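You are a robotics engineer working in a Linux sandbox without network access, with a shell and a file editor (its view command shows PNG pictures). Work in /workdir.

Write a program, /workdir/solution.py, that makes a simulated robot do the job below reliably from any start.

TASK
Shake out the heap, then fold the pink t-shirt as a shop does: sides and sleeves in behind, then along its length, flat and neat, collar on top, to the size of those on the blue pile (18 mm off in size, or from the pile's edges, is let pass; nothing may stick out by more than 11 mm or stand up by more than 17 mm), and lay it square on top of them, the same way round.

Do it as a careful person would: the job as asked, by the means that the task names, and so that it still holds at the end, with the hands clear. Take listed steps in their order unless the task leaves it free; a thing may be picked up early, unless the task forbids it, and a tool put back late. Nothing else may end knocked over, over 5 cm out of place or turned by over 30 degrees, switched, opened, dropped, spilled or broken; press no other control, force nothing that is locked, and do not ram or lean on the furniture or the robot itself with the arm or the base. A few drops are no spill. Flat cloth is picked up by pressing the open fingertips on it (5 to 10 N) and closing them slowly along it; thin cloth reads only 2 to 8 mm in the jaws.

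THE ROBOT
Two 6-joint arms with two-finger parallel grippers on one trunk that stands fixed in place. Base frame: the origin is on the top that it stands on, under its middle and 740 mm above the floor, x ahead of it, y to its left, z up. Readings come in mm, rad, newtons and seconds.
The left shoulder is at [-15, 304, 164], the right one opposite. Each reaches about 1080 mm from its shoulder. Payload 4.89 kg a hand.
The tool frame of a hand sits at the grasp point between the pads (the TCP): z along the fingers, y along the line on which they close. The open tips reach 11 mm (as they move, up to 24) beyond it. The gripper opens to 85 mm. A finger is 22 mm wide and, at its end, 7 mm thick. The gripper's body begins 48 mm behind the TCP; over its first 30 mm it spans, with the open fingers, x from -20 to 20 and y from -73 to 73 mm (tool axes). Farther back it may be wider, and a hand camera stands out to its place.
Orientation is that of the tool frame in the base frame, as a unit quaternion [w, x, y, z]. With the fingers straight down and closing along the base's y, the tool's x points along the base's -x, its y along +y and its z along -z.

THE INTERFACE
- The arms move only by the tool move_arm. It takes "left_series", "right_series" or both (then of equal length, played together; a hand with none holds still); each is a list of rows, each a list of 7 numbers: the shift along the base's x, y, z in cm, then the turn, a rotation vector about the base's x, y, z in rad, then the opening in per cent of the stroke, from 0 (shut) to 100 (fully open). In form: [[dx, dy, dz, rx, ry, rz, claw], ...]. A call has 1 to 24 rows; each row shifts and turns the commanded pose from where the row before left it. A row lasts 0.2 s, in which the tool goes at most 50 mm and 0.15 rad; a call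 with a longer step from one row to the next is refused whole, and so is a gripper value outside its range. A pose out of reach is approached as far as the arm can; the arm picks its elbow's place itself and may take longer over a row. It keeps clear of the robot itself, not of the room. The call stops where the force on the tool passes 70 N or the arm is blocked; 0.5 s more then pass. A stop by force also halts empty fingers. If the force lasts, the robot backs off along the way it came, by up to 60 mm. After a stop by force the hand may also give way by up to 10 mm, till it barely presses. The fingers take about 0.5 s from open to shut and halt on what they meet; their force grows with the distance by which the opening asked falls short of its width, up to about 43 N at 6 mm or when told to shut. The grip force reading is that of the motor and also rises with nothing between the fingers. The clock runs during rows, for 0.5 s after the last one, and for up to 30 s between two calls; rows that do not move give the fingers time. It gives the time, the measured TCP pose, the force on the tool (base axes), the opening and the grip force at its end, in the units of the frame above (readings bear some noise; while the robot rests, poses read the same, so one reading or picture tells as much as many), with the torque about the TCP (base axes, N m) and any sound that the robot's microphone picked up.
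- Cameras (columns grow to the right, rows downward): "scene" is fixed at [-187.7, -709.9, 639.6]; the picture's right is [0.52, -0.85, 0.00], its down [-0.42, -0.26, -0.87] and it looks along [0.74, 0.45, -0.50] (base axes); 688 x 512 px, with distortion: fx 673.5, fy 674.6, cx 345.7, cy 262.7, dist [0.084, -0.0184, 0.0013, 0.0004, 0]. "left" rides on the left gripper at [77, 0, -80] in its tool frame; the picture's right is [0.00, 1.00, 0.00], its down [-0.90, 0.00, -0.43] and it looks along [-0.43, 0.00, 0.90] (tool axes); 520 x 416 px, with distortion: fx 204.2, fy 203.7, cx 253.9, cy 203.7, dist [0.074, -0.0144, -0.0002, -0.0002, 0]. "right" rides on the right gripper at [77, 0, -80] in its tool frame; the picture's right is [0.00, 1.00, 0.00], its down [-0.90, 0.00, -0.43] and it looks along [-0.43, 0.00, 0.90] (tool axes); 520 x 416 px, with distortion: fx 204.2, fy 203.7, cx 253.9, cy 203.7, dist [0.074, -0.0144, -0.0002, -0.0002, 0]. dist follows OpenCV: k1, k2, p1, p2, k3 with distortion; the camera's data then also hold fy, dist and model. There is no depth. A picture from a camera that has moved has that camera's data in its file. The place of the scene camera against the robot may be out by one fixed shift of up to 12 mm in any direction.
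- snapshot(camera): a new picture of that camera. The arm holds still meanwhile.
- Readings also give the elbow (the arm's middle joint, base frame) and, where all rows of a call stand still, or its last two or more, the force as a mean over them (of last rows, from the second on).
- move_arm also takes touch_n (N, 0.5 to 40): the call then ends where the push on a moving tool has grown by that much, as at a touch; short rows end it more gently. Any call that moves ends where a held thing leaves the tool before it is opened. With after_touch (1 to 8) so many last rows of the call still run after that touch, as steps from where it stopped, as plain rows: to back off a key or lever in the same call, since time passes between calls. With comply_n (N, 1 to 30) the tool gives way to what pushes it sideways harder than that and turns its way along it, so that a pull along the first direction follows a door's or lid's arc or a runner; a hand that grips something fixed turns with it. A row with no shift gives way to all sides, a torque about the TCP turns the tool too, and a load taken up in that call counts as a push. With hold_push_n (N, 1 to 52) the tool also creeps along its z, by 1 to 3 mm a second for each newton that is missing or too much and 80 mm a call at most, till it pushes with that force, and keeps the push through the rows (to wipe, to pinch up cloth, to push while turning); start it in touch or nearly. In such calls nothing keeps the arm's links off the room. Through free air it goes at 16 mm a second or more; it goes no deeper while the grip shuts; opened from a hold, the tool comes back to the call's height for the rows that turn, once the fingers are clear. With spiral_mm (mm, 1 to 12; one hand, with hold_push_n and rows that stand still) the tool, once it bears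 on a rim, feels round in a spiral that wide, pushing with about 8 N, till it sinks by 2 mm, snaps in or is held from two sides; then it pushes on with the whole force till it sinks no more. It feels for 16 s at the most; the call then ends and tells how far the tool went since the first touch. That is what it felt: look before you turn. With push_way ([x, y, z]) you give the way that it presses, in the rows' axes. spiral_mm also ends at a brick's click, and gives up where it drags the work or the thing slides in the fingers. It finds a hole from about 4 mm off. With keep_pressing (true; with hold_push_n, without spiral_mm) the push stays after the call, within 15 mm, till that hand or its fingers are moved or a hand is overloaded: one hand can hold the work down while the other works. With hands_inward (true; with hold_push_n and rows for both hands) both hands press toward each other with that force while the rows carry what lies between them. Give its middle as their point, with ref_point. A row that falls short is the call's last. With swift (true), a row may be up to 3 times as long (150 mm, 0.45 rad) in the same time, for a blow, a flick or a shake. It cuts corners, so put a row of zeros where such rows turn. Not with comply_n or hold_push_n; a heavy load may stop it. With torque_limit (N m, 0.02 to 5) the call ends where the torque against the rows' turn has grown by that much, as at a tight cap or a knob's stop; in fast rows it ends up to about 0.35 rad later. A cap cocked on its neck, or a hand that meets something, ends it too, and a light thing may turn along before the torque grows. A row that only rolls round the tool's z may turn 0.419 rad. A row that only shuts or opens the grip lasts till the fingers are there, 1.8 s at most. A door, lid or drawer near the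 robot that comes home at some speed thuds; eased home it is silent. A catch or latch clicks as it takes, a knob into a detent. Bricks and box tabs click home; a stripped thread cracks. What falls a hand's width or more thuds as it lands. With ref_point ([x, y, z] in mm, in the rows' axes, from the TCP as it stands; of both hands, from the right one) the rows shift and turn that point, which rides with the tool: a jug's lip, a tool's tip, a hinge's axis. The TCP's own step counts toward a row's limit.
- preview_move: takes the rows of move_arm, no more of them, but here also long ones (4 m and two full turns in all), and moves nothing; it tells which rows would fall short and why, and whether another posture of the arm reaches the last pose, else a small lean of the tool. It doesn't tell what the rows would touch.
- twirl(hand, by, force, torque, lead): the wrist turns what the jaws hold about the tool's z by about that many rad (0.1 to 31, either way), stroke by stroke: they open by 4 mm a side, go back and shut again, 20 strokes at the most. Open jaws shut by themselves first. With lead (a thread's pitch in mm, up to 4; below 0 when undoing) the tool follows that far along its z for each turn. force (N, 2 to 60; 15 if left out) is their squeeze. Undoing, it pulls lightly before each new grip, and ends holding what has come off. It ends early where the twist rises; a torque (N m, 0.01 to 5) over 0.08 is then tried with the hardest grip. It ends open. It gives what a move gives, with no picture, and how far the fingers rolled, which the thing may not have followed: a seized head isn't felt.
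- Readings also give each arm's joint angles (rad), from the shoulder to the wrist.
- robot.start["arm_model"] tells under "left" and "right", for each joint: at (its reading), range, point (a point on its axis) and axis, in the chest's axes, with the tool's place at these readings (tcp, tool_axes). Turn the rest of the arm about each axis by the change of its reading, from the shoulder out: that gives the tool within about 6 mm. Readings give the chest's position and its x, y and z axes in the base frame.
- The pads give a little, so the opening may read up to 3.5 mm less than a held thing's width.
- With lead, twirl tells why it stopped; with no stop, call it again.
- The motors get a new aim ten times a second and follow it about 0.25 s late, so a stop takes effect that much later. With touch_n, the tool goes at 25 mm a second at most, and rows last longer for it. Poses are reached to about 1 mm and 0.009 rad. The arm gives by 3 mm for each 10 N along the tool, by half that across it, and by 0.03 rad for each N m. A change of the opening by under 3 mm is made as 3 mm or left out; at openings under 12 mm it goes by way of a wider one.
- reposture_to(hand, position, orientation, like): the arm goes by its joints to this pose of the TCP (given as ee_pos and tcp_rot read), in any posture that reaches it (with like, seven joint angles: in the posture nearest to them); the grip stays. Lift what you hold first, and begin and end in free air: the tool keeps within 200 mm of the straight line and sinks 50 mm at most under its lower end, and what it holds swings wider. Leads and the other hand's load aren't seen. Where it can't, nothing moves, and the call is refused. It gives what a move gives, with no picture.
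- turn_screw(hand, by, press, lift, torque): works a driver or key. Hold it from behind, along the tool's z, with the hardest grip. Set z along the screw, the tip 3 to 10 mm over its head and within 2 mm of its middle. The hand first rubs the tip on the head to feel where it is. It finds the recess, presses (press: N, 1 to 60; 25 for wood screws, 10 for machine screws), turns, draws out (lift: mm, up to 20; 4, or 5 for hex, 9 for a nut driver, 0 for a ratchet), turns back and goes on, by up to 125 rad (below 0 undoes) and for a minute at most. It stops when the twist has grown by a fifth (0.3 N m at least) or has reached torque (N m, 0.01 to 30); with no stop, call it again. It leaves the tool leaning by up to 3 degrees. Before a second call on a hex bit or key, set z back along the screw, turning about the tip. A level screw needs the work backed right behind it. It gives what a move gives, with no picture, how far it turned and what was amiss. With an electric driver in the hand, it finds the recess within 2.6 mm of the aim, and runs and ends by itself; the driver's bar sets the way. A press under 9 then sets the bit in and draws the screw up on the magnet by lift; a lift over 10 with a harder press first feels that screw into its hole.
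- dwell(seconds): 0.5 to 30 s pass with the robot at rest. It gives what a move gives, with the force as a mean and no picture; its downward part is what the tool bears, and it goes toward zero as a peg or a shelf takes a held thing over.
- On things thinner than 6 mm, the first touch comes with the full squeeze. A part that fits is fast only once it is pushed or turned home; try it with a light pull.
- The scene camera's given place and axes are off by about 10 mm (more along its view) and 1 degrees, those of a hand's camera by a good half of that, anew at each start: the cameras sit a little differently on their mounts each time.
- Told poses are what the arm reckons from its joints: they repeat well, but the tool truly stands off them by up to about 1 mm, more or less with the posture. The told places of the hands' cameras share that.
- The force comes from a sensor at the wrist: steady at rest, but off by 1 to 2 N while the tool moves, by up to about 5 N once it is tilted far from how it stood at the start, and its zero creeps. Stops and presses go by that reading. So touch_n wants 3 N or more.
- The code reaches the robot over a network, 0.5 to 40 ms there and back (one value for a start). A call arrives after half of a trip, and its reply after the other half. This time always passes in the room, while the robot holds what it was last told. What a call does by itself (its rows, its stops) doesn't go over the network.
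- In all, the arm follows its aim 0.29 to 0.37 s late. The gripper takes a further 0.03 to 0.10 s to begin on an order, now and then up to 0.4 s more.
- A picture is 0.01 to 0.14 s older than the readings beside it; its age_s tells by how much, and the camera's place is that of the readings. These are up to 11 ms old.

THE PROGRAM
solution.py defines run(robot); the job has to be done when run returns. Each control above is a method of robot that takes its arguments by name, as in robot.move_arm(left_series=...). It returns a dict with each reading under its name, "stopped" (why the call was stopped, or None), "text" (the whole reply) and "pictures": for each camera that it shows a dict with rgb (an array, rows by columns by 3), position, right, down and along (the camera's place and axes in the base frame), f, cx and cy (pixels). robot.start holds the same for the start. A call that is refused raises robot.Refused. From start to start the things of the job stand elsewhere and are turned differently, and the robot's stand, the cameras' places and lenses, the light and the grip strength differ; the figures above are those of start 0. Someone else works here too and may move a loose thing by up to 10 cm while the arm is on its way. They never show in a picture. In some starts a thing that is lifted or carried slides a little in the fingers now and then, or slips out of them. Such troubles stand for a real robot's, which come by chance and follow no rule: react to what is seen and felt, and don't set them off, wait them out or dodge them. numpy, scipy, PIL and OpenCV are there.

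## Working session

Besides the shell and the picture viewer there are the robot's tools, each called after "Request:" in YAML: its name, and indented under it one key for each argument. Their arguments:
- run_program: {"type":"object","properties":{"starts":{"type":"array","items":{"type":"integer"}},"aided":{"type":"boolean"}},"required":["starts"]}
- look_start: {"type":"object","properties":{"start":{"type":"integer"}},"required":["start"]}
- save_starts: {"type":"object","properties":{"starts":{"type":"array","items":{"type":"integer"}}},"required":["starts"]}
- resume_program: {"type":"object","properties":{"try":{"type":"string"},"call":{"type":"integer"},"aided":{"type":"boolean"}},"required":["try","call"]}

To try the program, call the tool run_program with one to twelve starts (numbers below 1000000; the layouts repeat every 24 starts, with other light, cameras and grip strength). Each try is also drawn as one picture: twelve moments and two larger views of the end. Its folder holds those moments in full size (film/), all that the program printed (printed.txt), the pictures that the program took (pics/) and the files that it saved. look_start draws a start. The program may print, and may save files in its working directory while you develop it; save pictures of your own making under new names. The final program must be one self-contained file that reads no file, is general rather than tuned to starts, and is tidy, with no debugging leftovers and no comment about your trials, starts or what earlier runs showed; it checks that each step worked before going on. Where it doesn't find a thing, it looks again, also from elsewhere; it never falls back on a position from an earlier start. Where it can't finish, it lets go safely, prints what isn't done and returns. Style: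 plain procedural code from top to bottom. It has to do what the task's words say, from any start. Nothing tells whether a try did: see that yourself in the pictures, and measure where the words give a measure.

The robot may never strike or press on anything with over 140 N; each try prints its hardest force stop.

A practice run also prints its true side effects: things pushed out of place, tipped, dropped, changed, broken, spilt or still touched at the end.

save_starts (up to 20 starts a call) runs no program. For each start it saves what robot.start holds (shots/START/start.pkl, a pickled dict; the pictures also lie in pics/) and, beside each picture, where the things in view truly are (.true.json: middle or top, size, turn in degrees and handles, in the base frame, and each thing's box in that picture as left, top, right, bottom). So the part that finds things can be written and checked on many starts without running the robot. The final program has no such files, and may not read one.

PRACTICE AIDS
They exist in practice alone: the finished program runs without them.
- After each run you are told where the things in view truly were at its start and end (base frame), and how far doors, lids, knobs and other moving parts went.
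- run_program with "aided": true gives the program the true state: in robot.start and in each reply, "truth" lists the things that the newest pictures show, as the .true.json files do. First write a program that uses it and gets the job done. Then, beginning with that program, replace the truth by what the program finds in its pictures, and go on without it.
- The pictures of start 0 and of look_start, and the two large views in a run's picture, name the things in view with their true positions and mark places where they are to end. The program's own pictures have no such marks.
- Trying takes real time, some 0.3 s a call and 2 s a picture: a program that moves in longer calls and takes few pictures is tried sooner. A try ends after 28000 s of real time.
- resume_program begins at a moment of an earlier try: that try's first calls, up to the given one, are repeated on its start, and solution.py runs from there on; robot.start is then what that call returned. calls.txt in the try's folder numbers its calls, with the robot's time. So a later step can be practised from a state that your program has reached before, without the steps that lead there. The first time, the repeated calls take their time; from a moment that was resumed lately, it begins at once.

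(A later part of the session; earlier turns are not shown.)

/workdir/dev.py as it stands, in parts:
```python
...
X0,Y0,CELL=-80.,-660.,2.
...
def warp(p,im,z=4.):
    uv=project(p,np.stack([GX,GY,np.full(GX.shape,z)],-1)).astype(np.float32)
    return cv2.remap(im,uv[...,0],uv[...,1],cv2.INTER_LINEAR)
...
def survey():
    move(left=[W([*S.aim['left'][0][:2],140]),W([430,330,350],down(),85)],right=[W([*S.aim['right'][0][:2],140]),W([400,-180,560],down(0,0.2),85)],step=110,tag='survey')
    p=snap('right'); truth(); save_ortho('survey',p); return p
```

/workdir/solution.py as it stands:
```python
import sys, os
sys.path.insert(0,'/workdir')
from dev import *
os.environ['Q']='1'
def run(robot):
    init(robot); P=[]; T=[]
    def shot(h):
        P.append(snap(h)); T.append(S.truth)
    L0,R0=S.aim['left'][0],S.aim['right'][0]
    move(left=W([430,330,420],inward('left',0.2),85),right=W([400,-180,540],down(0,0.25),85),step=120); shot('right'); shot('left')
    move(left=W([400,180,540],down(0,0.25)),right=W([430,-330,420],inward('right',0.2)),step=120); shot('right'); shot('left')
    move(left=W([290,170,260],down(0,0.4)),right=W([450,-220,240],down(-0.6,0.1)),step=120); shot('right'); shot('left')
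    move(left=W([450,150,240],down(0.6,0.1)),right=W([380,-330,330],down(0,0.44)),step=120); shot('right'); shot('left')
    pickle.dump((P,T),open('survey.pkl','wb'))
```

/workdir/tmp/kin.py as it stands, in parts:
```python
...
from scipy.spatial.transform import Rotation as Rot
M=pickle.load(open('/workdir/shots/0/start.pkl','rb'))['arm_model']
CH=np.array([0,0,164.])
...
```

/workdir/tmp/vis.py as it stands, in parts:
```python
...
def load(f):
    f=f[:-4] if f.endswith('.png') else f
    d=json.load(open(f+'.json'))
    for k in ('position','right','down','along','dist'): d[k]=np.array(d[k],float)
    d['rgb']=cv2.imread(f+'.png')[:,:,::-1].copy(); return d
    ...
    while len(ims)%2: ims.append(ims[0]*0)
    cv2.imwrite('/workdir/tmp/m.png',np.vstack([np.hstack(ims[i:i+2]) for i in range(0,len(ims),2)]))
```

Request:
run_program:
  starts: [13,14,15,16,17,18,19,20,21,22,23,12]
  aided: true

```text
start 13: the program ran to its end; ended at 9 s after 12 calls; force stops 0; side effects: none; picture: runs/011_start13/film.png
truly, at the start (base frame, mm): pink t-shirt middle [349.0, -315.0, 35.0], its own corners (two of the hem, then the upper outer ends) [[278.0, -278.0, 2.0], [355.0, -293.0, 1.0], [323.0, -412.0, 1.0], [325.0, -224.0, 3.0]], the middle of its top edge [411.0, -401.0, 2.0], 17% lying open
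truly, at the end (base frame, mm): pink t-shirt middle [349.0, -315.0, 35.0], its own corners (two of the hem, then the upper outer ends) [[278.0, -278.0, 2.0], [355.0, -293.0, 1.0], [323.0, -412.0, 1.0], [325.0, -224.0, 3.0]], the middle of its top edge [411.0, -401.0, 2.0], 17% lying open; folded blue t-shirt middle [178.0, 196.0, 31.0], turned -77.0 degrees; folded blue t-shirt middle [188.0, 209.0, 10.0], turned -79.0 degrees

start 14: the program ran to its end; ended at 7 s after 12 calls; force stops 0; side effects: none; picture: runs/011_start14/film.png
truly, at the start (base frame, mm): pink t-shirt middle [416.0, -316.0, 35.0], its own corners (two of the hem, then the upper outer ends) [[335.0, -315.0, 2.0], [410.0, -294.0, 1.0], [436.0, -414.0, 1.0], [352.0, -246.0, 3.0]], the middle of its top edge [510.0, -365.0, 2.0], 17% lying open; folded blue t-shirt middle [212.0, 79.0, 31.0], turned -80.0 degrees; folded blue t-shirt middle [223.0, 92.0, 10.0], turned -82.0 degrees
truly, at the end (base frame, mm): pink t-shirt middle [416.0, -316.0, 35.0], its own corners (two of the hem, then the upper outer ends) [[335.0, -315.0, 2.0], [410.0, -294.0, 1.0], [436.0, -414.0, 1.0], [352.0, -246.0, 3.0]], the middle of its top edge [510.0, -365.0, 2.0], 17% lying open; folded blue t-shirt middle [212.0, 79.0, 31.0], turned -80.0 degrees; folded blue t-shirt middle [223.0, 92.0, 10.0], turned -82.0 degrees

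start 15: the program ran to its end; ended at 7 s after 12 calls; force stops 0; side effects: none; picture: runs/011_start15/film.png
truly, at the start (base frame, mm): pink t-shirt middle [380.0, -385.0, 35.0], its own corners (two of the hem, then the upper outer ends) [[301.0, -370.0, 2.0], [379.0, -362.0, 1.0], [383.0, -485.0, 1.0], [330.0, -304.0, 3.0]], the middle of its top edge [465.0, -449.0, 2.0], 17% lying open
truly, at the end (base frame, mm): pink t-shirt middle [380.0, -385.0, 35.0], its own corners (two of the hem, then the upper outer ends) [[301.0, -370.0, 2.0], [379.0, -362.0, 1.0], [383.0, -485.0, 1.0], [330.0, -304.0, 3.0]], the middle of its top edge [465.0, -449.0, 2.0], 17% lying open; folded blue t-shirt middle [205.0, 191.0, 31.0], turned -76.0 degrees; folded blue t-shirt middle [215.0, 204.0, 10.0], turned -78.0 degrees

start 16: the program ran to its end; ended at 7 s after 12 calls; force stops 0; side effects: none; picture: runs/011_start16/film.png
truly, at the start (base frame, mm): pink t-shirt middle [261.0, -343.0, 35.0], its own corners (two of the hem, then the upper outer ends) [[185.0, -317.0, 2.0], [263.0, -320.0, 1.0], [249.0, -443.0, 1.0], [224.0, -257.0, 3.0]], the middle of its top edge [335.0, -420.0, 2.0], 17% lying open
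truly, at the end (base frame, mm): pink t-shirt middle [261.0, -343.0, 35.0], its own corners (two of the hem, then the upper outer ends) [[185.0, -317.0, 2.0], [263.0, -320.0, 1.0], [249.0, -443.0, 1.0], [224.0, -257.0, 3.0]], the middle of its top edge [335.0, -420.0, 2.0], 17% lying open; folded blue t-shirt middle [73.0, 204.0, 31.0], turned -81.0 degrees; folded blue t-shirt middle [85.0, 216.0, 10.0], turned -83.0 degrees

start 17: the program ran to its end; ended at 7 s after 12 calls; force stops 0; side effects: none; picture: runs/011_start17/film.png
truly, at the start (base frame, mm): pink t-shirt middle [336.0, -295.0, 35.0], its own corners (two of the hem, then the upper outer ends) [[256.0, -287.0, 2.0], [333.0, -272.0, 1.0], [349.0, -394.0, 1.0], [279.0, -220.0, 3.0]], the middle of its top edge [427.0, -351.0, 2.0], 17% lying open
truly, at the end (base frame, mm): pink t-shirt middle [336.0, -295.0, 35.0], its own corners (two of the hem, then the upper outer ends) [[256.0, -287.0, 2.0], [333.0, -272.0, 1.0], [349.0, -394.0, 1.0], [279.0, -220.0, 3.0]], the middle of its top edge [427.0, -351.0, 2.0], 17% lying open; folded blue t-shirt middle [159.0, 204.0, 31.0], turned -69.0 degrees; folded blue t-shirt middle [167.0, 215.0, 10.0], turned -72.0 degrees

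start 18: the program ran to its end; ended at 9 s after 12 calls; force stops 0; side effects: none; picture: runs/011_start18/film.png
truly, at the start (base frame, mm): pink t-shirt middle [379.0, -356.0, 35.0], its own corners (two of the hem, then the upper outer ends) [[299.0, -367.0, 2.0], [370.0, -335.0, 1.0], [414.0, -450.0, 1.0], [306.0, -296.0, 3.0]], the middle of its top edge [480.0, -390.0, 2.0], 17% lying open; folded blue t-shirt middle [216.0, 155.0, 31.0], turned -72.0 degrees; folded blue t-shirt middle [225.0, 169.0, 10.0], turned -74.0 degrees
truly, at the end (base frame, mm): pink t-shirt middle [379.0, -356.0, 35.0], its own corners (two of the hem, then the upper outer ends) [[299.0, -367.0, 2.0], [370.0, -335.0, 1.0], [414.0, -450.0, 1.0], [306.0, -296.0, 3.0]], the middle of its top edge [480.0, -390.0, 2.0], 17% lying open; folded blue t-shirt middle [216.0, 155.0, 31.0], turned -72.0 degrees; folded blue t-shirt middle [225.0, 169.0, 10.0], turned -74.0 degrees

start 19: the program ran to its end; ended at 7 s after 12 calls; force stops 0; side effects: none; picture: runs/011_start19/film.png
truly, at the start (base frame, mm): pink t-shirt middle [384.0, -380.0, 35.0], its own corners (two of the hem, then the upper outer ends) [[303.0, -381.0, 2.0], [378.0, -358.0, 1.0], [406.0, -478.0, 1.0], [320.0, -311.0, 3.0]], the middle of its top edge [480.0, -427.0, 2.0], 17% lying open
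truly, at the end (base frame, mm): pink t-shirt middle [384.0, -380.0, 35.0], its own corners (two of the hem, then the upper outer ends) [[303.0, -381.0, 2.0], [378.0, -358.0, 1.0], [406.0, -478.0, 1.0], [320.0, -311.0, 3.0]], the middle of its top edge [480.0, -427.0, 2.0], 17% lying open; folded blue t-shirt middle [189.0, 190.0, 31.0], turned -97.0 degrees; folded blue t-shirt middle [198.0, 187.0, 10.0], turned -99.0 degrees

start 20: the program ran to its end; ended at 7 s after 12 calls; force stops 0; side effects: none; picture: runs/011_start20/film.png
truly, at the start (base frame, mm): pink t-shirt middle [420.0, -306.0, 35.0], its own corners (two of the hem, then the upper outer ends) [[340.0, -306.0, 2.0], [415.0, -284.0, 1.0], [441.0, -404.0, 1.0], [357.0, -236.0, 3.0]], the middle of its top edge [515.0, -354.0, 2.0], 17% lying open
truly, at the end (base frame, mm): pink t-shirt middle [420.0, -306.0, 35.0], its own corners (two of the hem, then the upper outer ends) [[340.0, -306.0, 2.0], [415.0, -284.0, 1.0], [441.0, -404.0, 1.0], [357.0, -236.0, 3.0]], the middle of its top edge [515.0, -354.0, 2.0], 17% lying open; folded blue t-shirt middle [184.0, 205.0, 31.0], turned -80.0 degrees; folded blue t-shirt middle [195.0, 217.0, 10.0], turned -82.0 degrees

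start 21: the program ran to its end; ended at 7 s after 12 calls; force stops 0; side effects: none; picture: runs/011_start21/film.png
truly, at the start (base frame, mm): pink t-shirt middle [368.0, -331.0, 35.0], its own corners (two of the hem, then the upper outer ends) [[294.0, -299.0, 2.0], [372.0, -308.0, 1.0], [349.0, -430.0, 1.0], [337.0, -242.0, 3.0]], the middle of its top edge [436.0, -413.0, 2.0], 17% lying open; folded blue t-shirt middle [150.0, 191.0, 31.0], turned -96.0 degrees
truly, at the end (base frame, mm): pink t-shirt middle [368.0, -331.0, 35.0], its own corners (two of the hem, then the upper outer ends) [[294.0, -299.0, 2.0], [372.0, -308.0, 1.0], [349.0, -430.0, 1.0], [337.0, -242.0, 3.0]], the middle of its top edge [436.0, -413.0, 2.0], 17% lying open; folded blue t-shirt middle [150.0, 191.0, 31.0], turned -96.0 degrees; folded blue t-shirt middle [160.0, 188.0, 10.0], turned -99.0 degrees

start 22: the program ran to its end; ended at 7 s after 12 calls; force stops 0; side effects: none; picture: runs/011_start22/film.png
truly, at the start (base frame, mm): pink t-shirt middle [318.0, -286.0, 35.0], its own corners (two of the hem, then the upper outer ends) [[238.0, -272.0, 2.0], [316.0, -263.0, 1.0], [323.0, -386.0, 1.0], [266.0, -206.0, 3.0]], the middle of its top edge [404.0, -348.0, 2.0], 17% lying open
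truly, at the end (base frame, mm): pink t-shirt middle [318.0, -286.0, 35.0], its own corners (two of the hem, then the upper outer ends) [[238.0, -272.0, 2.0], [316.0, -263.0, 1.0], [323.0, -386.0, 1.0], [266.0, -206.0, 3.0]], the middle of its top edge [404.0, -348.0, 2.0], 17% lying open; folded blue t-shirt middle [96.0, 204.0, 31.0], turned -87.0 degrees; folded blue t-shirt middle [105.0, 210.0, 10.0], turned -90.0 degrees

start 23: the program ran to its end; ended at 7 s after 12 calls; force stops 0; side effects: none; picture: runs/011_start23/film.png
truly, at the start (base frame, mm): pink t-shirt middle [326.0, -318.0, 35.0], its own corners (two of the hem, then the upper outer ends) [[247.0, -331.0, 2.0], [317.0, -297.0, 1.0], [364.0, -411.0, 1.0], [251.0, -260.0, 3.0]], the middle of its top edge [428.0, -349.0, 2.0], 17% lying open
truly, at the end (base frame, mm): pink t-shirt middle [326.0, -318.0, 35.0], its own corners (two of the hem, then the upper outer ends) [[247.0, -331.0, 2.0], [317.0, -297.0, 1.0], [364.0, -411.0, 1.0], [251.0, -260.0, 3.0]], the middle of its top edge [428.0, -349.0, 2.0], 17% lying open; folded blue t-shirt middle [116.0, 202.0, 31.0], turned -95.0 degrees; folded blue t-shirt middle [125.0, 201.0, 10.0], turned -97.0 degrees

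start 12: the program ran to its end; ended at 8 s after 12 calls; force stops 0; side effects: none; picture: runs/011_start12/film.png
truly, at the start (base frame, mm): pink t-shirt middle [347.0, -383.0, 35.0], its own corners (two of the hem, then the upper outer ends) [[269.0, -362.0, 2.0], [347.0, -360.0, 1.0], [342.0, -483.0, 1.0], [303.0, -299.0, 3.0]], the middle of its top edge [426.0, -453.0, 2.0], 17% lying open; folded blue t-shirt middle [197.0, 170.0, 31.0], turned -78.0 degrees
truly, at the end (base frame, mm): pink t-shirt middle [347.0, -383.0, 35.0], its own corners (two of the hem, then the upper outer ends) [[269.0, -362.0, 2.0], [347.0, -360.0, 1.0], [342.0, -483.0, 1.0], [303.0, -299.0, 3.0]], the middle of its top edge [426.0, -453.0, 2.0], 17% lying open; folded blue t-shirt middle [197.0, 170.0, 31.0], turned -78.0 degrees; folded blue t-shirt middle [208.0, 183.0, 10.0], turned -81.0 degrees
```

```bash
cd /workdir; cat > tmp/lay.py <<'E'
import sys; sys.path.insert(0,'/workdir')
from dev import *
import glob
ims=[]
for s in range(24):
    P,T=pickle.load(open(glob.glob(f'runs/01[01]_start{s}/survey.pkl')[0],'rb'))
    im=warp(P[0],P[0]['rgb'][:,:,::-1].copy(),0)
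    for x in range(0,701,100):
        for y in range(-600,601,100): cv2.drawMarker(im,(int((y-Y0)/CELL),int((x-X0)/CELL)),(255,255,255),0,5)
    cv2.putText(im,str(s),(5,30),0,1,(0,255,255),2)
    ims.append(cv2.resize(im,None,fx=0.75,fy=0.75,interpolation=cv2.INTER_AREA))
cv2.imwrite('tmp/m.png',np.vstack([np.hstack(ims[r*4:r*4+4]) for r in range(6)]))
E
python3 tmp/lay.py
```

```text
(no output)
```

View /workdir/tmp/m.png

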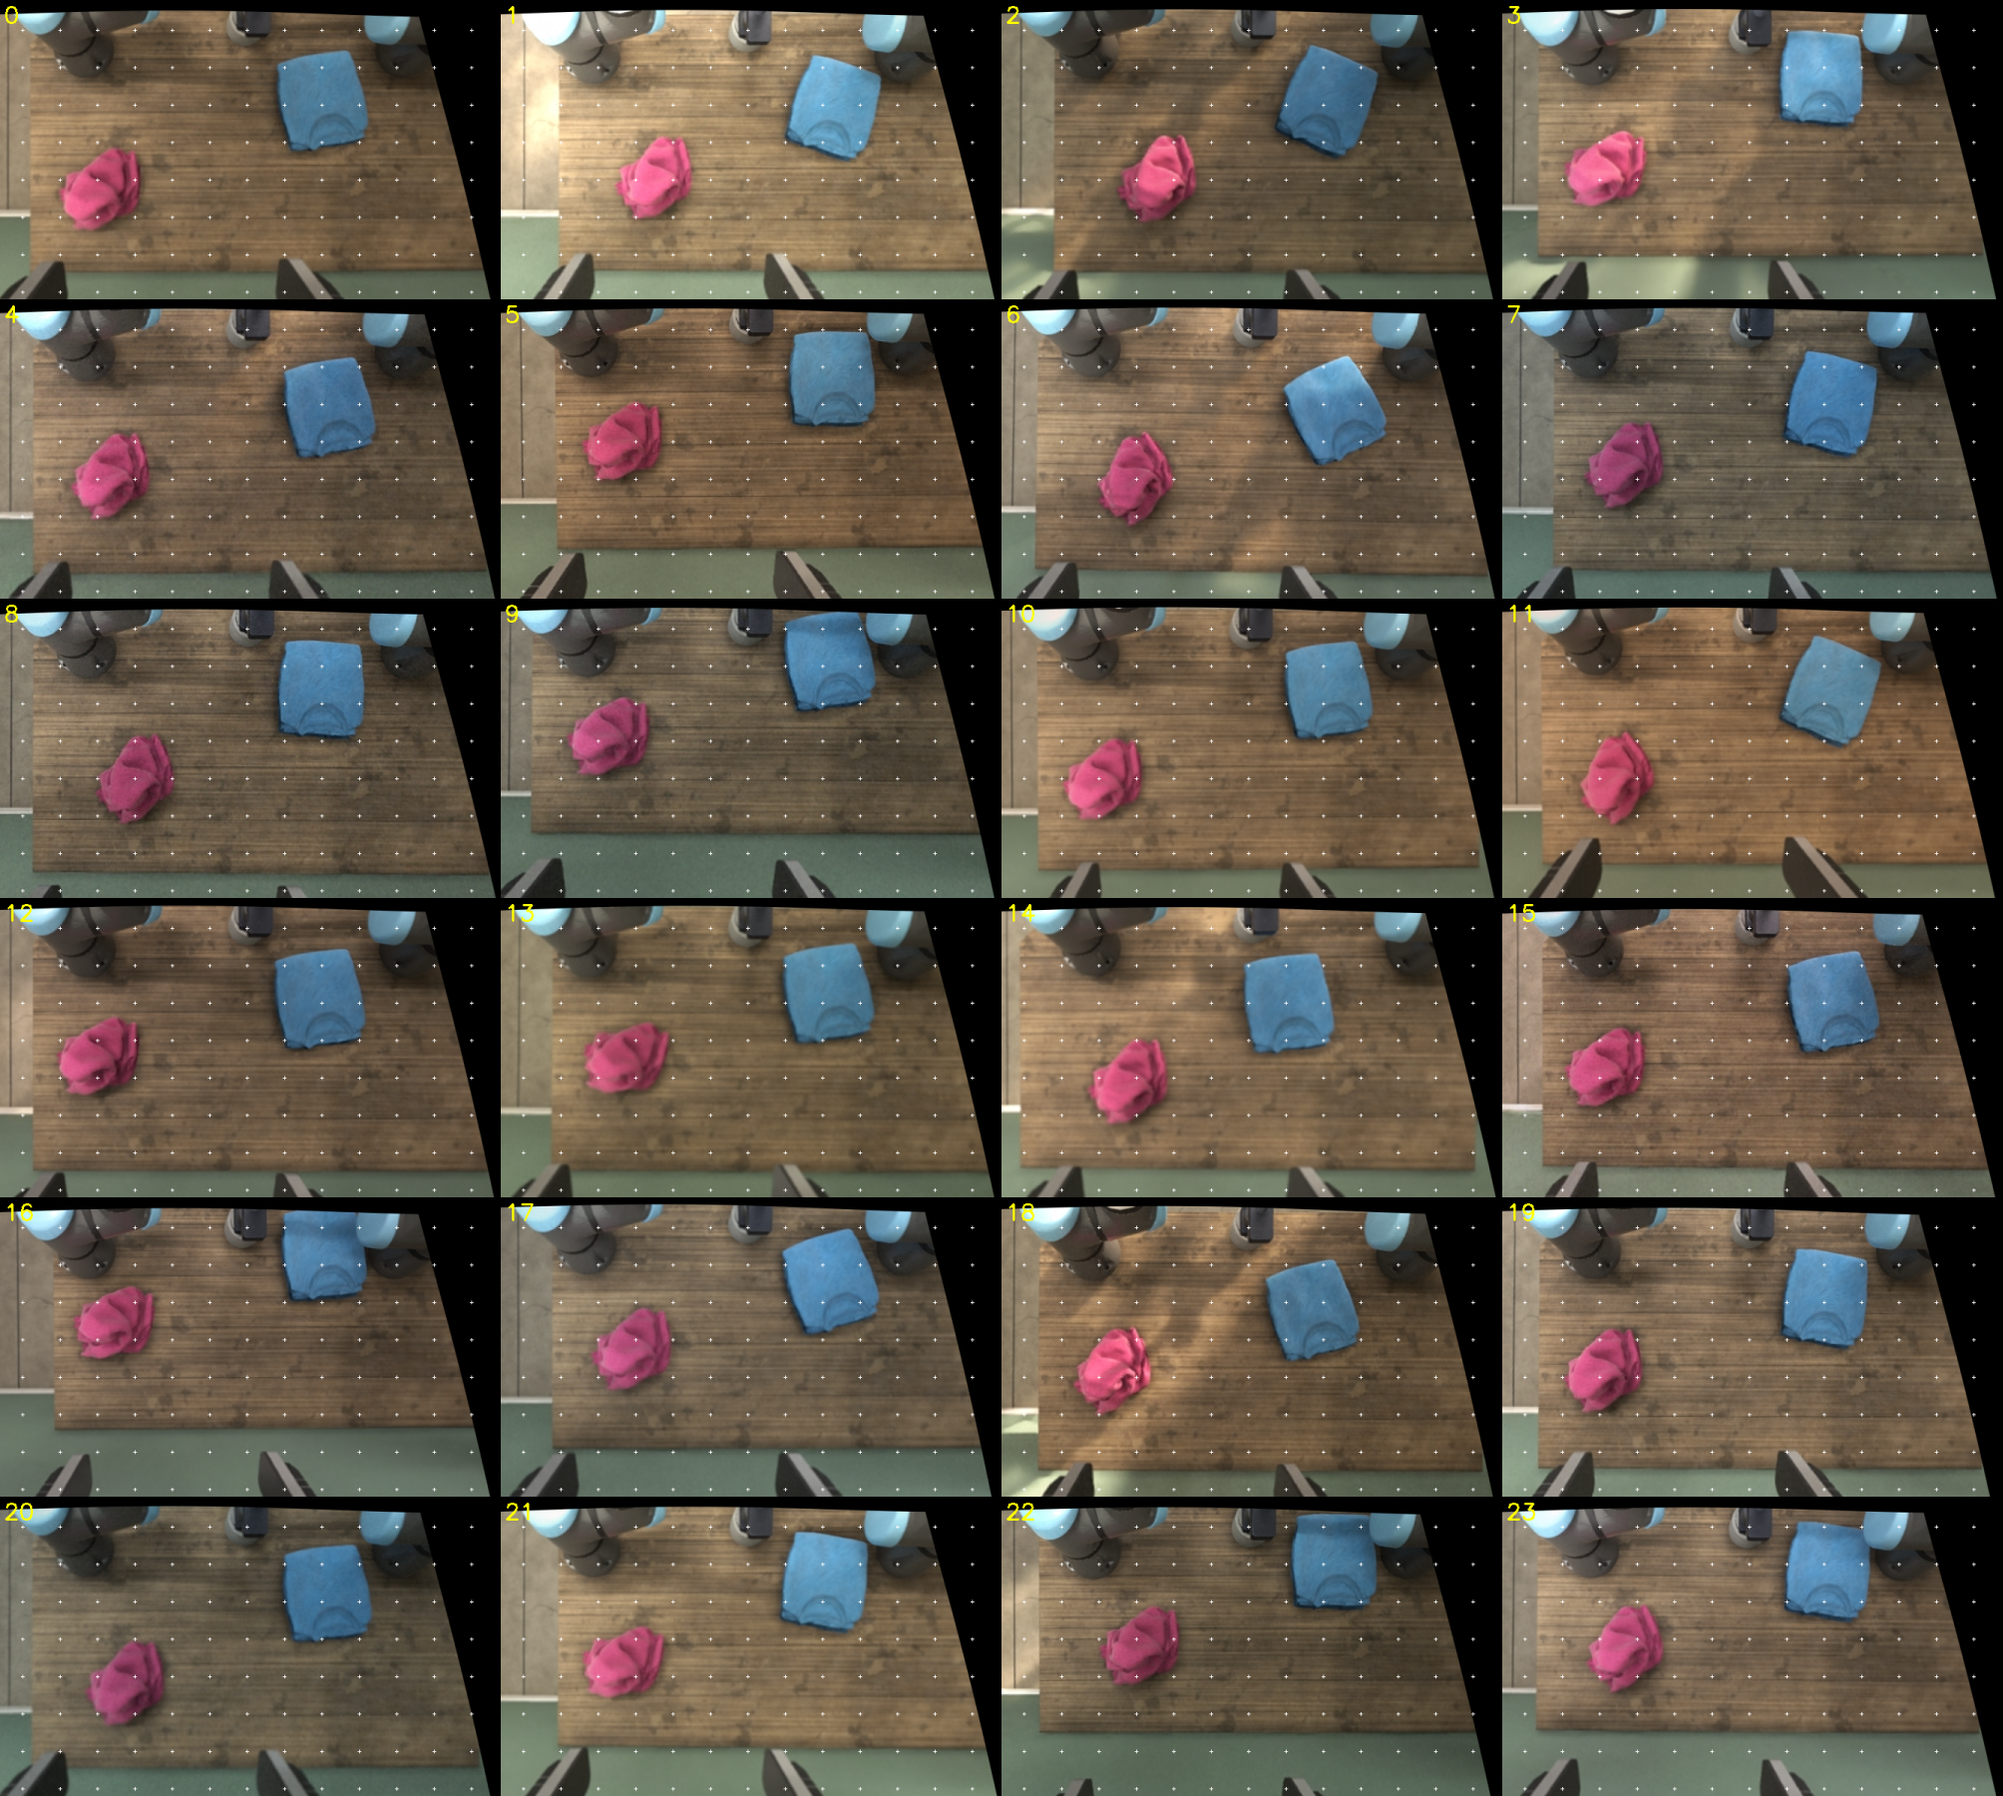

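```bash
cd /workdir; ls; ls runs | tail -50; cat dev.py
```

```text
__pycache__
dev.py
pics
runs
shots
solution.py
start0
tmp
002_start1
004_start0
005_start0
006_start1
006_start2
006_start7
006_start8
007_start11
007_start4
008_start14
009_start10
009_start13
009_start3
009_start6
010_start0
010_start1
010_start10
010_start11
010_start2
010_start3
010_start4
010_start5
010_start6
010_start7
010_start8
010_start9
011_start12
011_start13
011_start14
011_start15
011_start16
011_start17
011_start18
011_start19
011_start20
011_start21
011_start22
011_start23
import numpy as np, cv2, time, pickle, os, re
from scipy.spatial.transform import Rotation as Rot
np.set_printoptions(precision=1,suppress=True,linewidth=200)
DOWN = Rot.from_matrix(np.diag([-1.,1,-1]))
HANDS=('left','right'); SIDE={'left':1,'right':-1}; OTHER={'left':'right','right':'left'}
H=np.pi/2
class S: pass
def start_no():
    m=re.search(r'start(\d+)',os.getcwd()); return int(m.group(1)) if m else 0
def rv(*a): return Rot.from_rotvec(np.array(a,float))
def down(yaw=0.,pitch=0.): return rv(0,0,yaw)*rv(0,pitch,0)*DOWN
def unit(v): v=np.asarray(v,float); return v/max(np.linalg.norm(v),1e-9)
def pos(h): return np.array(S.last[h+'_ee_pos'],float)
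def rot(h):
    q=S.last[h+'_tcp_rot']; return Rot.from_quat([q[1],q[2],q[3],q[0]])
def force(h): return np.array(S.last[h+'_contact_force'],float)
def init(robot):
    S.robot=robot; S.t0=time.time(); S.truth=robot.start.get('truth'); S.n=0
    S.last=robot.start
    if 'left_ee_pos' not in S.last: S.last=robot.dwell(seconds=0.5)
    S.gap={h:(0. if S.last[h+'_width']<18 else min(85.,S.last[h+'_width'])) for h in HANDS}
    S.aim={h:(pos(h),rot(h)) for h in HANDS}
def brief(o,tag=''):
    s=f"[{time.time()-S.t0:.0f}s t={o['time']}] {tag}"
    for h in HANDS: s+=f" {h[0].upper()}{np.round(o[h+'_ee_pos']).astype(int)} F{np.array(o[h+'_contact_force'])} w{o[h+'_width']} g{o[h+'_finger_force']}"
    ex=[l for l in o['text'].split('\n') if not l.startswith(('time','left_','right_','chest','left joints allow','right joints allow'))]
    if ex or not os.environ.get('Q'): print(s,ex or '',flush=True)
def W(p=None,r=None,g=None,n=1): return (p,r,g,n)
def move(left=None,right=None,step=48.,tag='',**kw):
    ways={h:(w if isinstance(w,list) else [w]) for h,w in (('left',left),('right',right)) if w is not None}
    poses={h:[] for h in ways}; cur={h:(*S.aim[h],S.gap[h]) for h in ways}
    turn=0.145*max(1,step/50)
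    for k in range(max(len(w) for w in ways.values())):
        seg={}; n=1
        for h,w in ways.items():
            p,r,g,m=w[min(k,len(w)-1)]
            p=cur[h][0] if p is None else np.array(p,float); r=cur[h][1] if r is None else r; g=cur[h][2] if g is None else g
            seg[h]=(p,(r*cur[h][1].inv()).as_rotvec(),g)
            n=max(n,m if k<len(w) else 1,int(np.ceil(np.linalg.norm(p-cur[h][0])/step)),int(np.ceil(np.linalg.norm(seg[h][1])/turn)))
        for h in ways:
            p0,r0,_=cur[h]; p,w,g=seg[h]
            poses[h]+=[(p0+(p-p0)*(i+1)/n,Rot.from_rotvec(w*(i+1)/n)*r0,g) for i in range(n)]
            cur[h]=poses[h][-1]
    N=len(next(iter(poses.values())))
    for i in range(0,N,24):
        args={}
        for h in ways:
            rows=[]; p0,r0=S.aim[h]
            for j,(p,r,g) in enumerate(poses[h][i:i+24]):
                d=p-p0
                if np.linalg.norm(d)<0.05: d=np.array([0,0,0.1 if j%2 else -0.1]); p=p0+d
                rows.append([*map(float,d/10),*map(float,(r*r0.inv()).as_rotvec()),float(np.clip(g/0.85,0,100))]); p0,r0=p,r
            args[h+'_series']=rows; S.aim[h]=(p0,r0); S.gap[h]=g
        if step>50: args['swift']=True
        o=S.last=S.robot.move_arm(**args,**kw); brief(o,tag)
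        if o['stopped'] or 'out of reach' in o['text']:
            S.aim={h:(pos(h),rot(h)) for h in HANDS}
            return False
    return True
def snap(c):
    o=S.robot.snapshot(camera=c); S.truth=o.get('truth')
    p=o['pictures'][c]; p['hand']=c; p['gap']=S.gap.get(c); return p
def truth(show=True):
    for x in S.truth or []:
        if x['name'].startswith('pink'):
            if show: print('TRUTH',{k:np.round(v,2).tolist() for k,v in x.items() if k not in('box','name','corners')})
            return x
def tip(w): return 23.5-57.15+np.sqrt(57.15**2-(w/2-6)**2)
def pinch(spots,gap=50.,over=70.,base=0.,push=7.,pre=None):
    """spots: hand -> (xy, rot)"""
    ways={h:(pre or {}).get(h,[])+[W([*xy,max(over,base+50)],r,gap),W([*xy,base+tip(gap)+22])] for h,(xy,r) in spots.items()}
    if not move(**ways,step=80,tag='hover'): return {h:False for h in spots}
    zero={h:force(h)[2] for h in spots}
    move(**{h:W([*xy,base+tip(gap)+1],n=2) for h,(xy,r) in spots.items()},tag='press')
    ways={}
    for h,(xy,r) in spots.items():
        z=S.aim[h][0][2]+np.clip((force(h)[2]-zero[h]-push)/3.3,-3.5,12)-tip(gap)
        gs=[gap,gap*0.75,gap*0.5,gap*0.25,0,0,0,0]
        ways[h]=[W([*xy,z+tip(gs[min(i+1,7)])],g=g) for i,g in enumerate(gs)]
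    S.pending=ways
    return ways
def project(p,P):
    q=(np.asarray(P,float)-p['position'])@np.array([p['right'],p['down'],p['along']]).T
    z=np.maximum(q[...,2],1e-3); x=q[...,0]/z; y=q[...,1]/z
    k1,k2,p1,p2,k3=p['dist']; r2=np.minimum(x*x+y*y,3.5); s=1+k1*r2+k2*r2*r2+k3*r2**3
    return np.stack([p['f']*(x*s+2*p1*x*y+p2*(r2+2*x*x))+p['cx'], p['fy']*(y*s+p1*(r2+2*y*y)+2*p2*x*y)+p['cy']],-1)
X0,Y0,CELL=-80.,-660.,2.
GX,GY=np.meshgrid(np.arange(X0,720,CELL),np.arange(Y0,680,CELL),indexing='ij')
def pinkness(rgb):
    f=cv2.GaussianBlur(rgb.astype(np.float32),(0,0),0.7)
    return (f[...,0]+f[...,2]-2*f[...,1])/(f.sum(-1)+30)
def warp(p,im,z=4.):
    uv=project(p,np.stack([GX,GY,np.full(GX.shape,z)],-1)).astype(np.float32)
    return cv2.remap(im,uv[...,0],uv[...,1],cv2.INTER_LINEAR)
def pink_mask(pics,z=4.):
    m=np.zeros(GX.shape,bool)
    for p in pics: m|=warp(p,pinkness(p['rgb']),z)>0.15
    m=cv2.morphologyEx(m.astype(np.uint8),cv2.MORPH_OPEN,np.ones((3,3),np.uint8))
    n,lab,st,_=cv2.connectedComponentsWithStats(m)
    return lab==1+np.argmax(st[1:,4])
def pts(m): return np.stack([GX[m],GY[m]],-1)
def save_ortho(name,p,marks=(),z=4.):
    im=warp(p,p['rgb'][:,:,::-1].copy(),z)
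    for q in marks: cv2.drawMarker(im,(int((q[1]-Y0)/CELL),int((q[0]-X0)/CELL)),(0,255,255),0,9)
    t=truth(False)
    if t:
        for k,q in zip('ABCDn',t['own_corners']+[t['neck']]): cv2.putText(im,k,(int((q[1]-Y0)/CELL)-4,int((q[0]-X0)/CELL)+4),0,0.4,(255,255,255),1)
    S.n+=1; cv2.imwrite(f'o{S.n:02d}_{name}.png',im)
def far_end(m,frm,inset=16.):
    P=pts(m); t=P[np.argmax(np.linalg.norm(P-frm,axis=1))]
    c=P[np.linalg.norm(P-t,axis=1)<45].mean(0); v=unit(t-c)
    return t-inset*v,v
def inward(h,pitch=0.): return down(-SIDE[h]*H,pitch)
def draw_line(h,closing,length):
    s=SIDE[h]; o=OTHER[h]; p=S.aim[h][0]; zh=min(650,length+90); xl=480
    move(**{h:closing+[W([p[0],p[1],120]),W([450,s*20,zh],inward(h,-0.8))],
            o:[W(g=60)]*1+[W()]*(len(closing)-1)+[W([*S.aim[o][0][:2],130]),W([450,-s*400,330],inward(o),85)]},step=75,tag='lift')
    move(**{h:[W([450,s*20,zh-90]),W([450,s*20,zh]),W([450,s*20,zh-90]),W([450,s*20,zh],n=1),W(n=2)]},step=100,tag='shake')
    move(**{h:[W([xl,-s*20,zh-70]),W([xl,s*(length*0.45-20),zh*0.42],inward(h,-0.4)),W([xl,s*(length-40),50],inward(h))],
            o:[W(),W(),W([xl,-s*130,380])]},step=75,tag='line')
    p=snap(o); truth(); m=pink_mask([p],8.)
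    q,v=far_end(m,S.aim[h][0][:2]); save_ortho('line',p,[q]); print('end',q,v,'len',np.linalg.norm(q-S.aim[h][0][:2]))
    return q,v
def survey():
    move(left=[W([*S.aim['left'][0][:2],140]),W([430,330,350],down(),85)],right=[W([*S.aim['right'][0][:2],140]),W([400,-180,560],down(0,0.2),85)],step=110,tag='survey')
    p=snap('right'); truth(); save_ortho('survey',p); return p
```

```bash
cd /workdir; cat runs/009_start10/solution.py; ls runs/009_start10; ls runs/009_start10/pics; cat tmp/vis.py; cat tmp/kin.py; cat tmp/mont.py
```

```text
import sys, os
sys.path.insert(0,'/workdir')
from dev import *
def run(robot):
    init(robot)
    t=truth(); c=np.array(t['centre'][:2])
    move(right=[W([*c,220],inward('right'),85),W([*c,45])],left=W([450,350,330],inward('left')),step=90)
    q,v=draw_line('right',[W(g=g) for g in (68,51,34,17,0,0,0,0)],330)
    w=pinch({'left':(q,inward('left'))},gap=55,over=90)
    q,v=draw_line('left',w['left'],560)
    w=pinch({'right':(q,inward('right'))},gap=55,over=90)
    q,v=draw_line('right',w['right'],560)
    w=pinch({'left':(q,inward('left'))},gap=55,over=90)
    move(**w,tag='close')
    D=np.linalg.norm(S.aim['left'][0][:2]-S.aim['right'][0][:2]); yc=-170; print('span',D)
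    def both(x,z,n=1): return dict(left=W([x,yc+D/2,z],n=n),right=W([x,yc-D/2,z],n=n))
    def seq(*ws): return {h:[w[h] for w in ws] for h in HANDS}
    move(**seq(both(440,250),both(300,440),both(300,360),both(300,440),both(300,440,2)),step=80,tag='up')
    snap('left'); truth()
    move(**seq(both(300,340),both(450,170),both(580,40)),step=60,tag='lay')
    move(left=W(g=50,n=2),right=W(g=50,n=2))
    p=survey(); t=truth()
    C,Dd=sorted([np.array(a[:2]) for a in t['own_corners'][2:]],key=lambda a:-a[1])
    P=pts(pink_mask([p]))
    sp={}
    for h,a in (('left',C),('right',Dd)):
        v=unit(a-P[np.linalg.norm(P-a,axis=1)<45].mean(0)); sp[h]=(a-14*v,inward(h))
    w=pinch(sp,gap=45,over=120)
    move(**w,tag='close')
    D=400; yc=-130
    move(**seq(both(400,300),both(330,480)),step=70,tag='up')
    ok=move(**{h:W(S.aim[h][0]+[0,SIDE[h]*45,0]) for h in HANDS},touch_n=3.,tag='stretch')
    D=pos('left')[1]-pos('right')[1]; print('span',D)
    snap('left'); truth(); snap('scene')
    move(**seq(both(330,400),both(330,480),both(220,470),both(220,400),both(400,200),both(560,40)),step=70,tag='lay')
    move(left=W(g=50,n=2),right=W(g=50,n=2))
    p=survey()
calls.txt
film
film.png
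o01_line.png
o02_line.png
o03_line.png
o04_survey.png
o05_survey.png
pics
printed.txt
solution.py
000_left.json
000_left.png
000_right.json
000_right.png
000_scene.json
000_scene.png
006_left.json
006_left.png
015_right.json
015_right.png
023_left.json
023_left.png
029_left.json
029_left.png
034_right.json
034_right.png
042_left.json
042_left.png
043_scene.json
043_scene.png
048_right.json
048_right.png
import numpy as np, cv2, json, sys
def load(f):
    f=f[:-4] if f.endswith('.png') else f
    d=json.load(open(f+'.json'))
    for k in ('position','right','down','along','dist'): d[k]=np.array(d[k],float)
    d['rgb']=cv2.imread(f+'.png')[:,:,::-1].copy(); return d
def project(p,P):
    q=(np.asarray(P,float)-p['position'])@np.array([p['right'],p['down'],p['along']]).T
    z=np.maximum(q[...,2],1e-3); x=q[...,0]/z; y=q[...,1]/z
    k1,k2,p1,p2,k3=p['dist']; r2=np.minimum(x*x+y*y,3.5); s=1+k1*r2+k2*r2*r2+k3*r2**3
    return np.stack([p['f']*(x*s+2*p1*x*y+p2*(r2+2*x*x))+p['cx'], p['fy']*(y*s+p1*(r2+2*y*y)+2*p2*x*y)+p['cy']],-1)
def ortho(p,z=0,x0=-200,x1=800,y0=-700,y1=700,s=2,grid=True):
    X,Y=np.meshgrid(np.arange(x0,x1,s),np.arange(y0,y1,s),indexing='ij')
    uv=project(p,np.stack([X,Y,np.full(X.shape,z)],-1)).astype(np.float32)
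    im=cv2.remap(p['rgb'][:,:,::-1].copy(),uv[...,0],uv[...,1],cv2.INTER_CUBIC)
    if grid:
        for x in range(int(np.ceil(x0/100))*100,x1,100):
            for y in range(int(np.ceil(y0/100))*100,y1,100): cv2.drawMarker(im,(int((y-y0)/s),int((x-x0)/s)),(255,255,255),0,5)
            cv2.putText(im,str(x),(0,int((x-x0)/s)+4),0,0.4,(0,255,255),1)
        for y in range(int(np.ceil(y0/100))*100,y1,100): cv2.putText(im,str(y),(int((y-y0)/s)-12,10),0,0.4,(0,255,255),1)
    return im
if __name__=='__main__':
    ims=[ortho(load(f)) for f in sys.argv[1:]]
    while len(ims)%2: ims.append(ims[0]*0)
    cv2.imwrite('/workdir/tmp/m.png',np.vstack([np.hstack(ims[i:i+2]) for i in range(0,len(ims),2)]))
import numpy as np, pickle
from scipy.spatial.transform import Rotation as Rot
M=pickle.load(open('/workdir/shots/0/start.pkl','rb'))['arm_model']
CH=np.array([0,0,164.])
IDX=[0,1,3,4,5,6]
def fk(h,q,full=False):
    m=M[h]; R=np.eye(3); t=np.zeros(3); pts=[]; axs=[]
    for i,a in zip(IDX,q):
        p=R@np.array(m['point'][i])+t; ax=R@np.array(m['axis'][i]); ax/=np.linalg.norm(ax)
        pts.append(p+CH); axs.append(ax)
        Q=Rot.from_rotvec(ax*(a-m['at'][i])).as_matrix()
        R=Q@R; t=Q@(t-p)+p
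    P=R@np.array(m['tcp'])+t+CH; T=R@np.array(m['tool_axes']).T
    return (P,T,np.array(pts),np.array(axs)) if full else (P,T)
def home(h): return np.array(M[h]['at'])[IDX]
def lim(h): return np.array(M[h]['range'])[IDX]
def ik(h,P,T,q0,it=60):
    q=q0.copy(); L=lim(h)
    for _ in range(it):
        p,t,pts,axs=fk(h,q,True)
        e=np.r_[(P-p)/300,Rot.from_matrix(T@t.T).as_rotvec()]
        if np.linalg.norm(e)<1e-4: break
        J=np.vstack([np.cross(axs,p-pts).T/300,axs.T])
        dq=J.T@np.linalg.solve(J@J.T+1e-3*np.eye(6),e)
        dq*=min(1,0.3/np.abs(dq).max()); q=np.clip(q+dq,L[:,0],L[:,1])
    p,t=fk(h,q)
    return q,np.linalg.norm(P-p),Rot.from_matrix(T@t.T).magnitude()
def track(h,P,R,q0=None,n=12):
    q=home(h) if q0 is None else q0
    p0,t0=fk(h,q); r0=Rot.from_matrix(t0); w=(R*r0.inv()).as_rotvec()
    for s in np.linspace(0,1,n+1)[1:]:
        q,e,a=ik(h,p0+(np.array(P)-p0)*s,(Rot.from_rotvec(w*s)*r0).as_matrix(),q)
    return q,e,a
DOWN=Rot.from_matrix(np.diag([-1.,1,-1]))
if __name__=='__main__':
    np.set_printoptions(precision=2,suppress=True)
    for x in (200,300,400,500,580):
        row=[]
        for y in (-500,-400,-300,-200,-100,0,100,200,300,400):
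            q=None; zm=None
            for z in range(0,900,20):
                q2,e,a=track('right',[x,y,z],DOWN,q,n=12 if q is None else 1)
                if e>1: 
                    if zm is not None: break
                    continue
                q=q2; zm=z
            row.append(zm)
        print(x,row)
import sys, cv2, numpy as np
out=sys.argv[1]; cols=int(sys.argv[2]); fs=sys.argv[3:]
ims=[cv2.imread(f) for f in fs]
H=max(i.shape[0] for i in ims); W=max(i.shape[1] for i in ims)
rows=(len(ims)+cols-1)//cols
S=np.zeros((rows*H,cols*W,3),np.uint8)
for k,(i,f) in enumerate(zip(ims,fs)):
    i=i.copy(); cv2.putText(i,f.split('/')[-1][:-4],(4,16),0,0.55,(0,255,255),1,cv2.LINE_AA)
    r,c=divmod(k,cols); S[r*H:r*H+i.shape[0],c*W:c*W+i.shape[1]]=i
if S.shape[1]>2100:
    s=2100/S.shape[1]; S=cv2.resize(S,None,fx=s,fy=s,interpolation=cv2.INTER_AREA)
cv2.imwrite(out,S)
```

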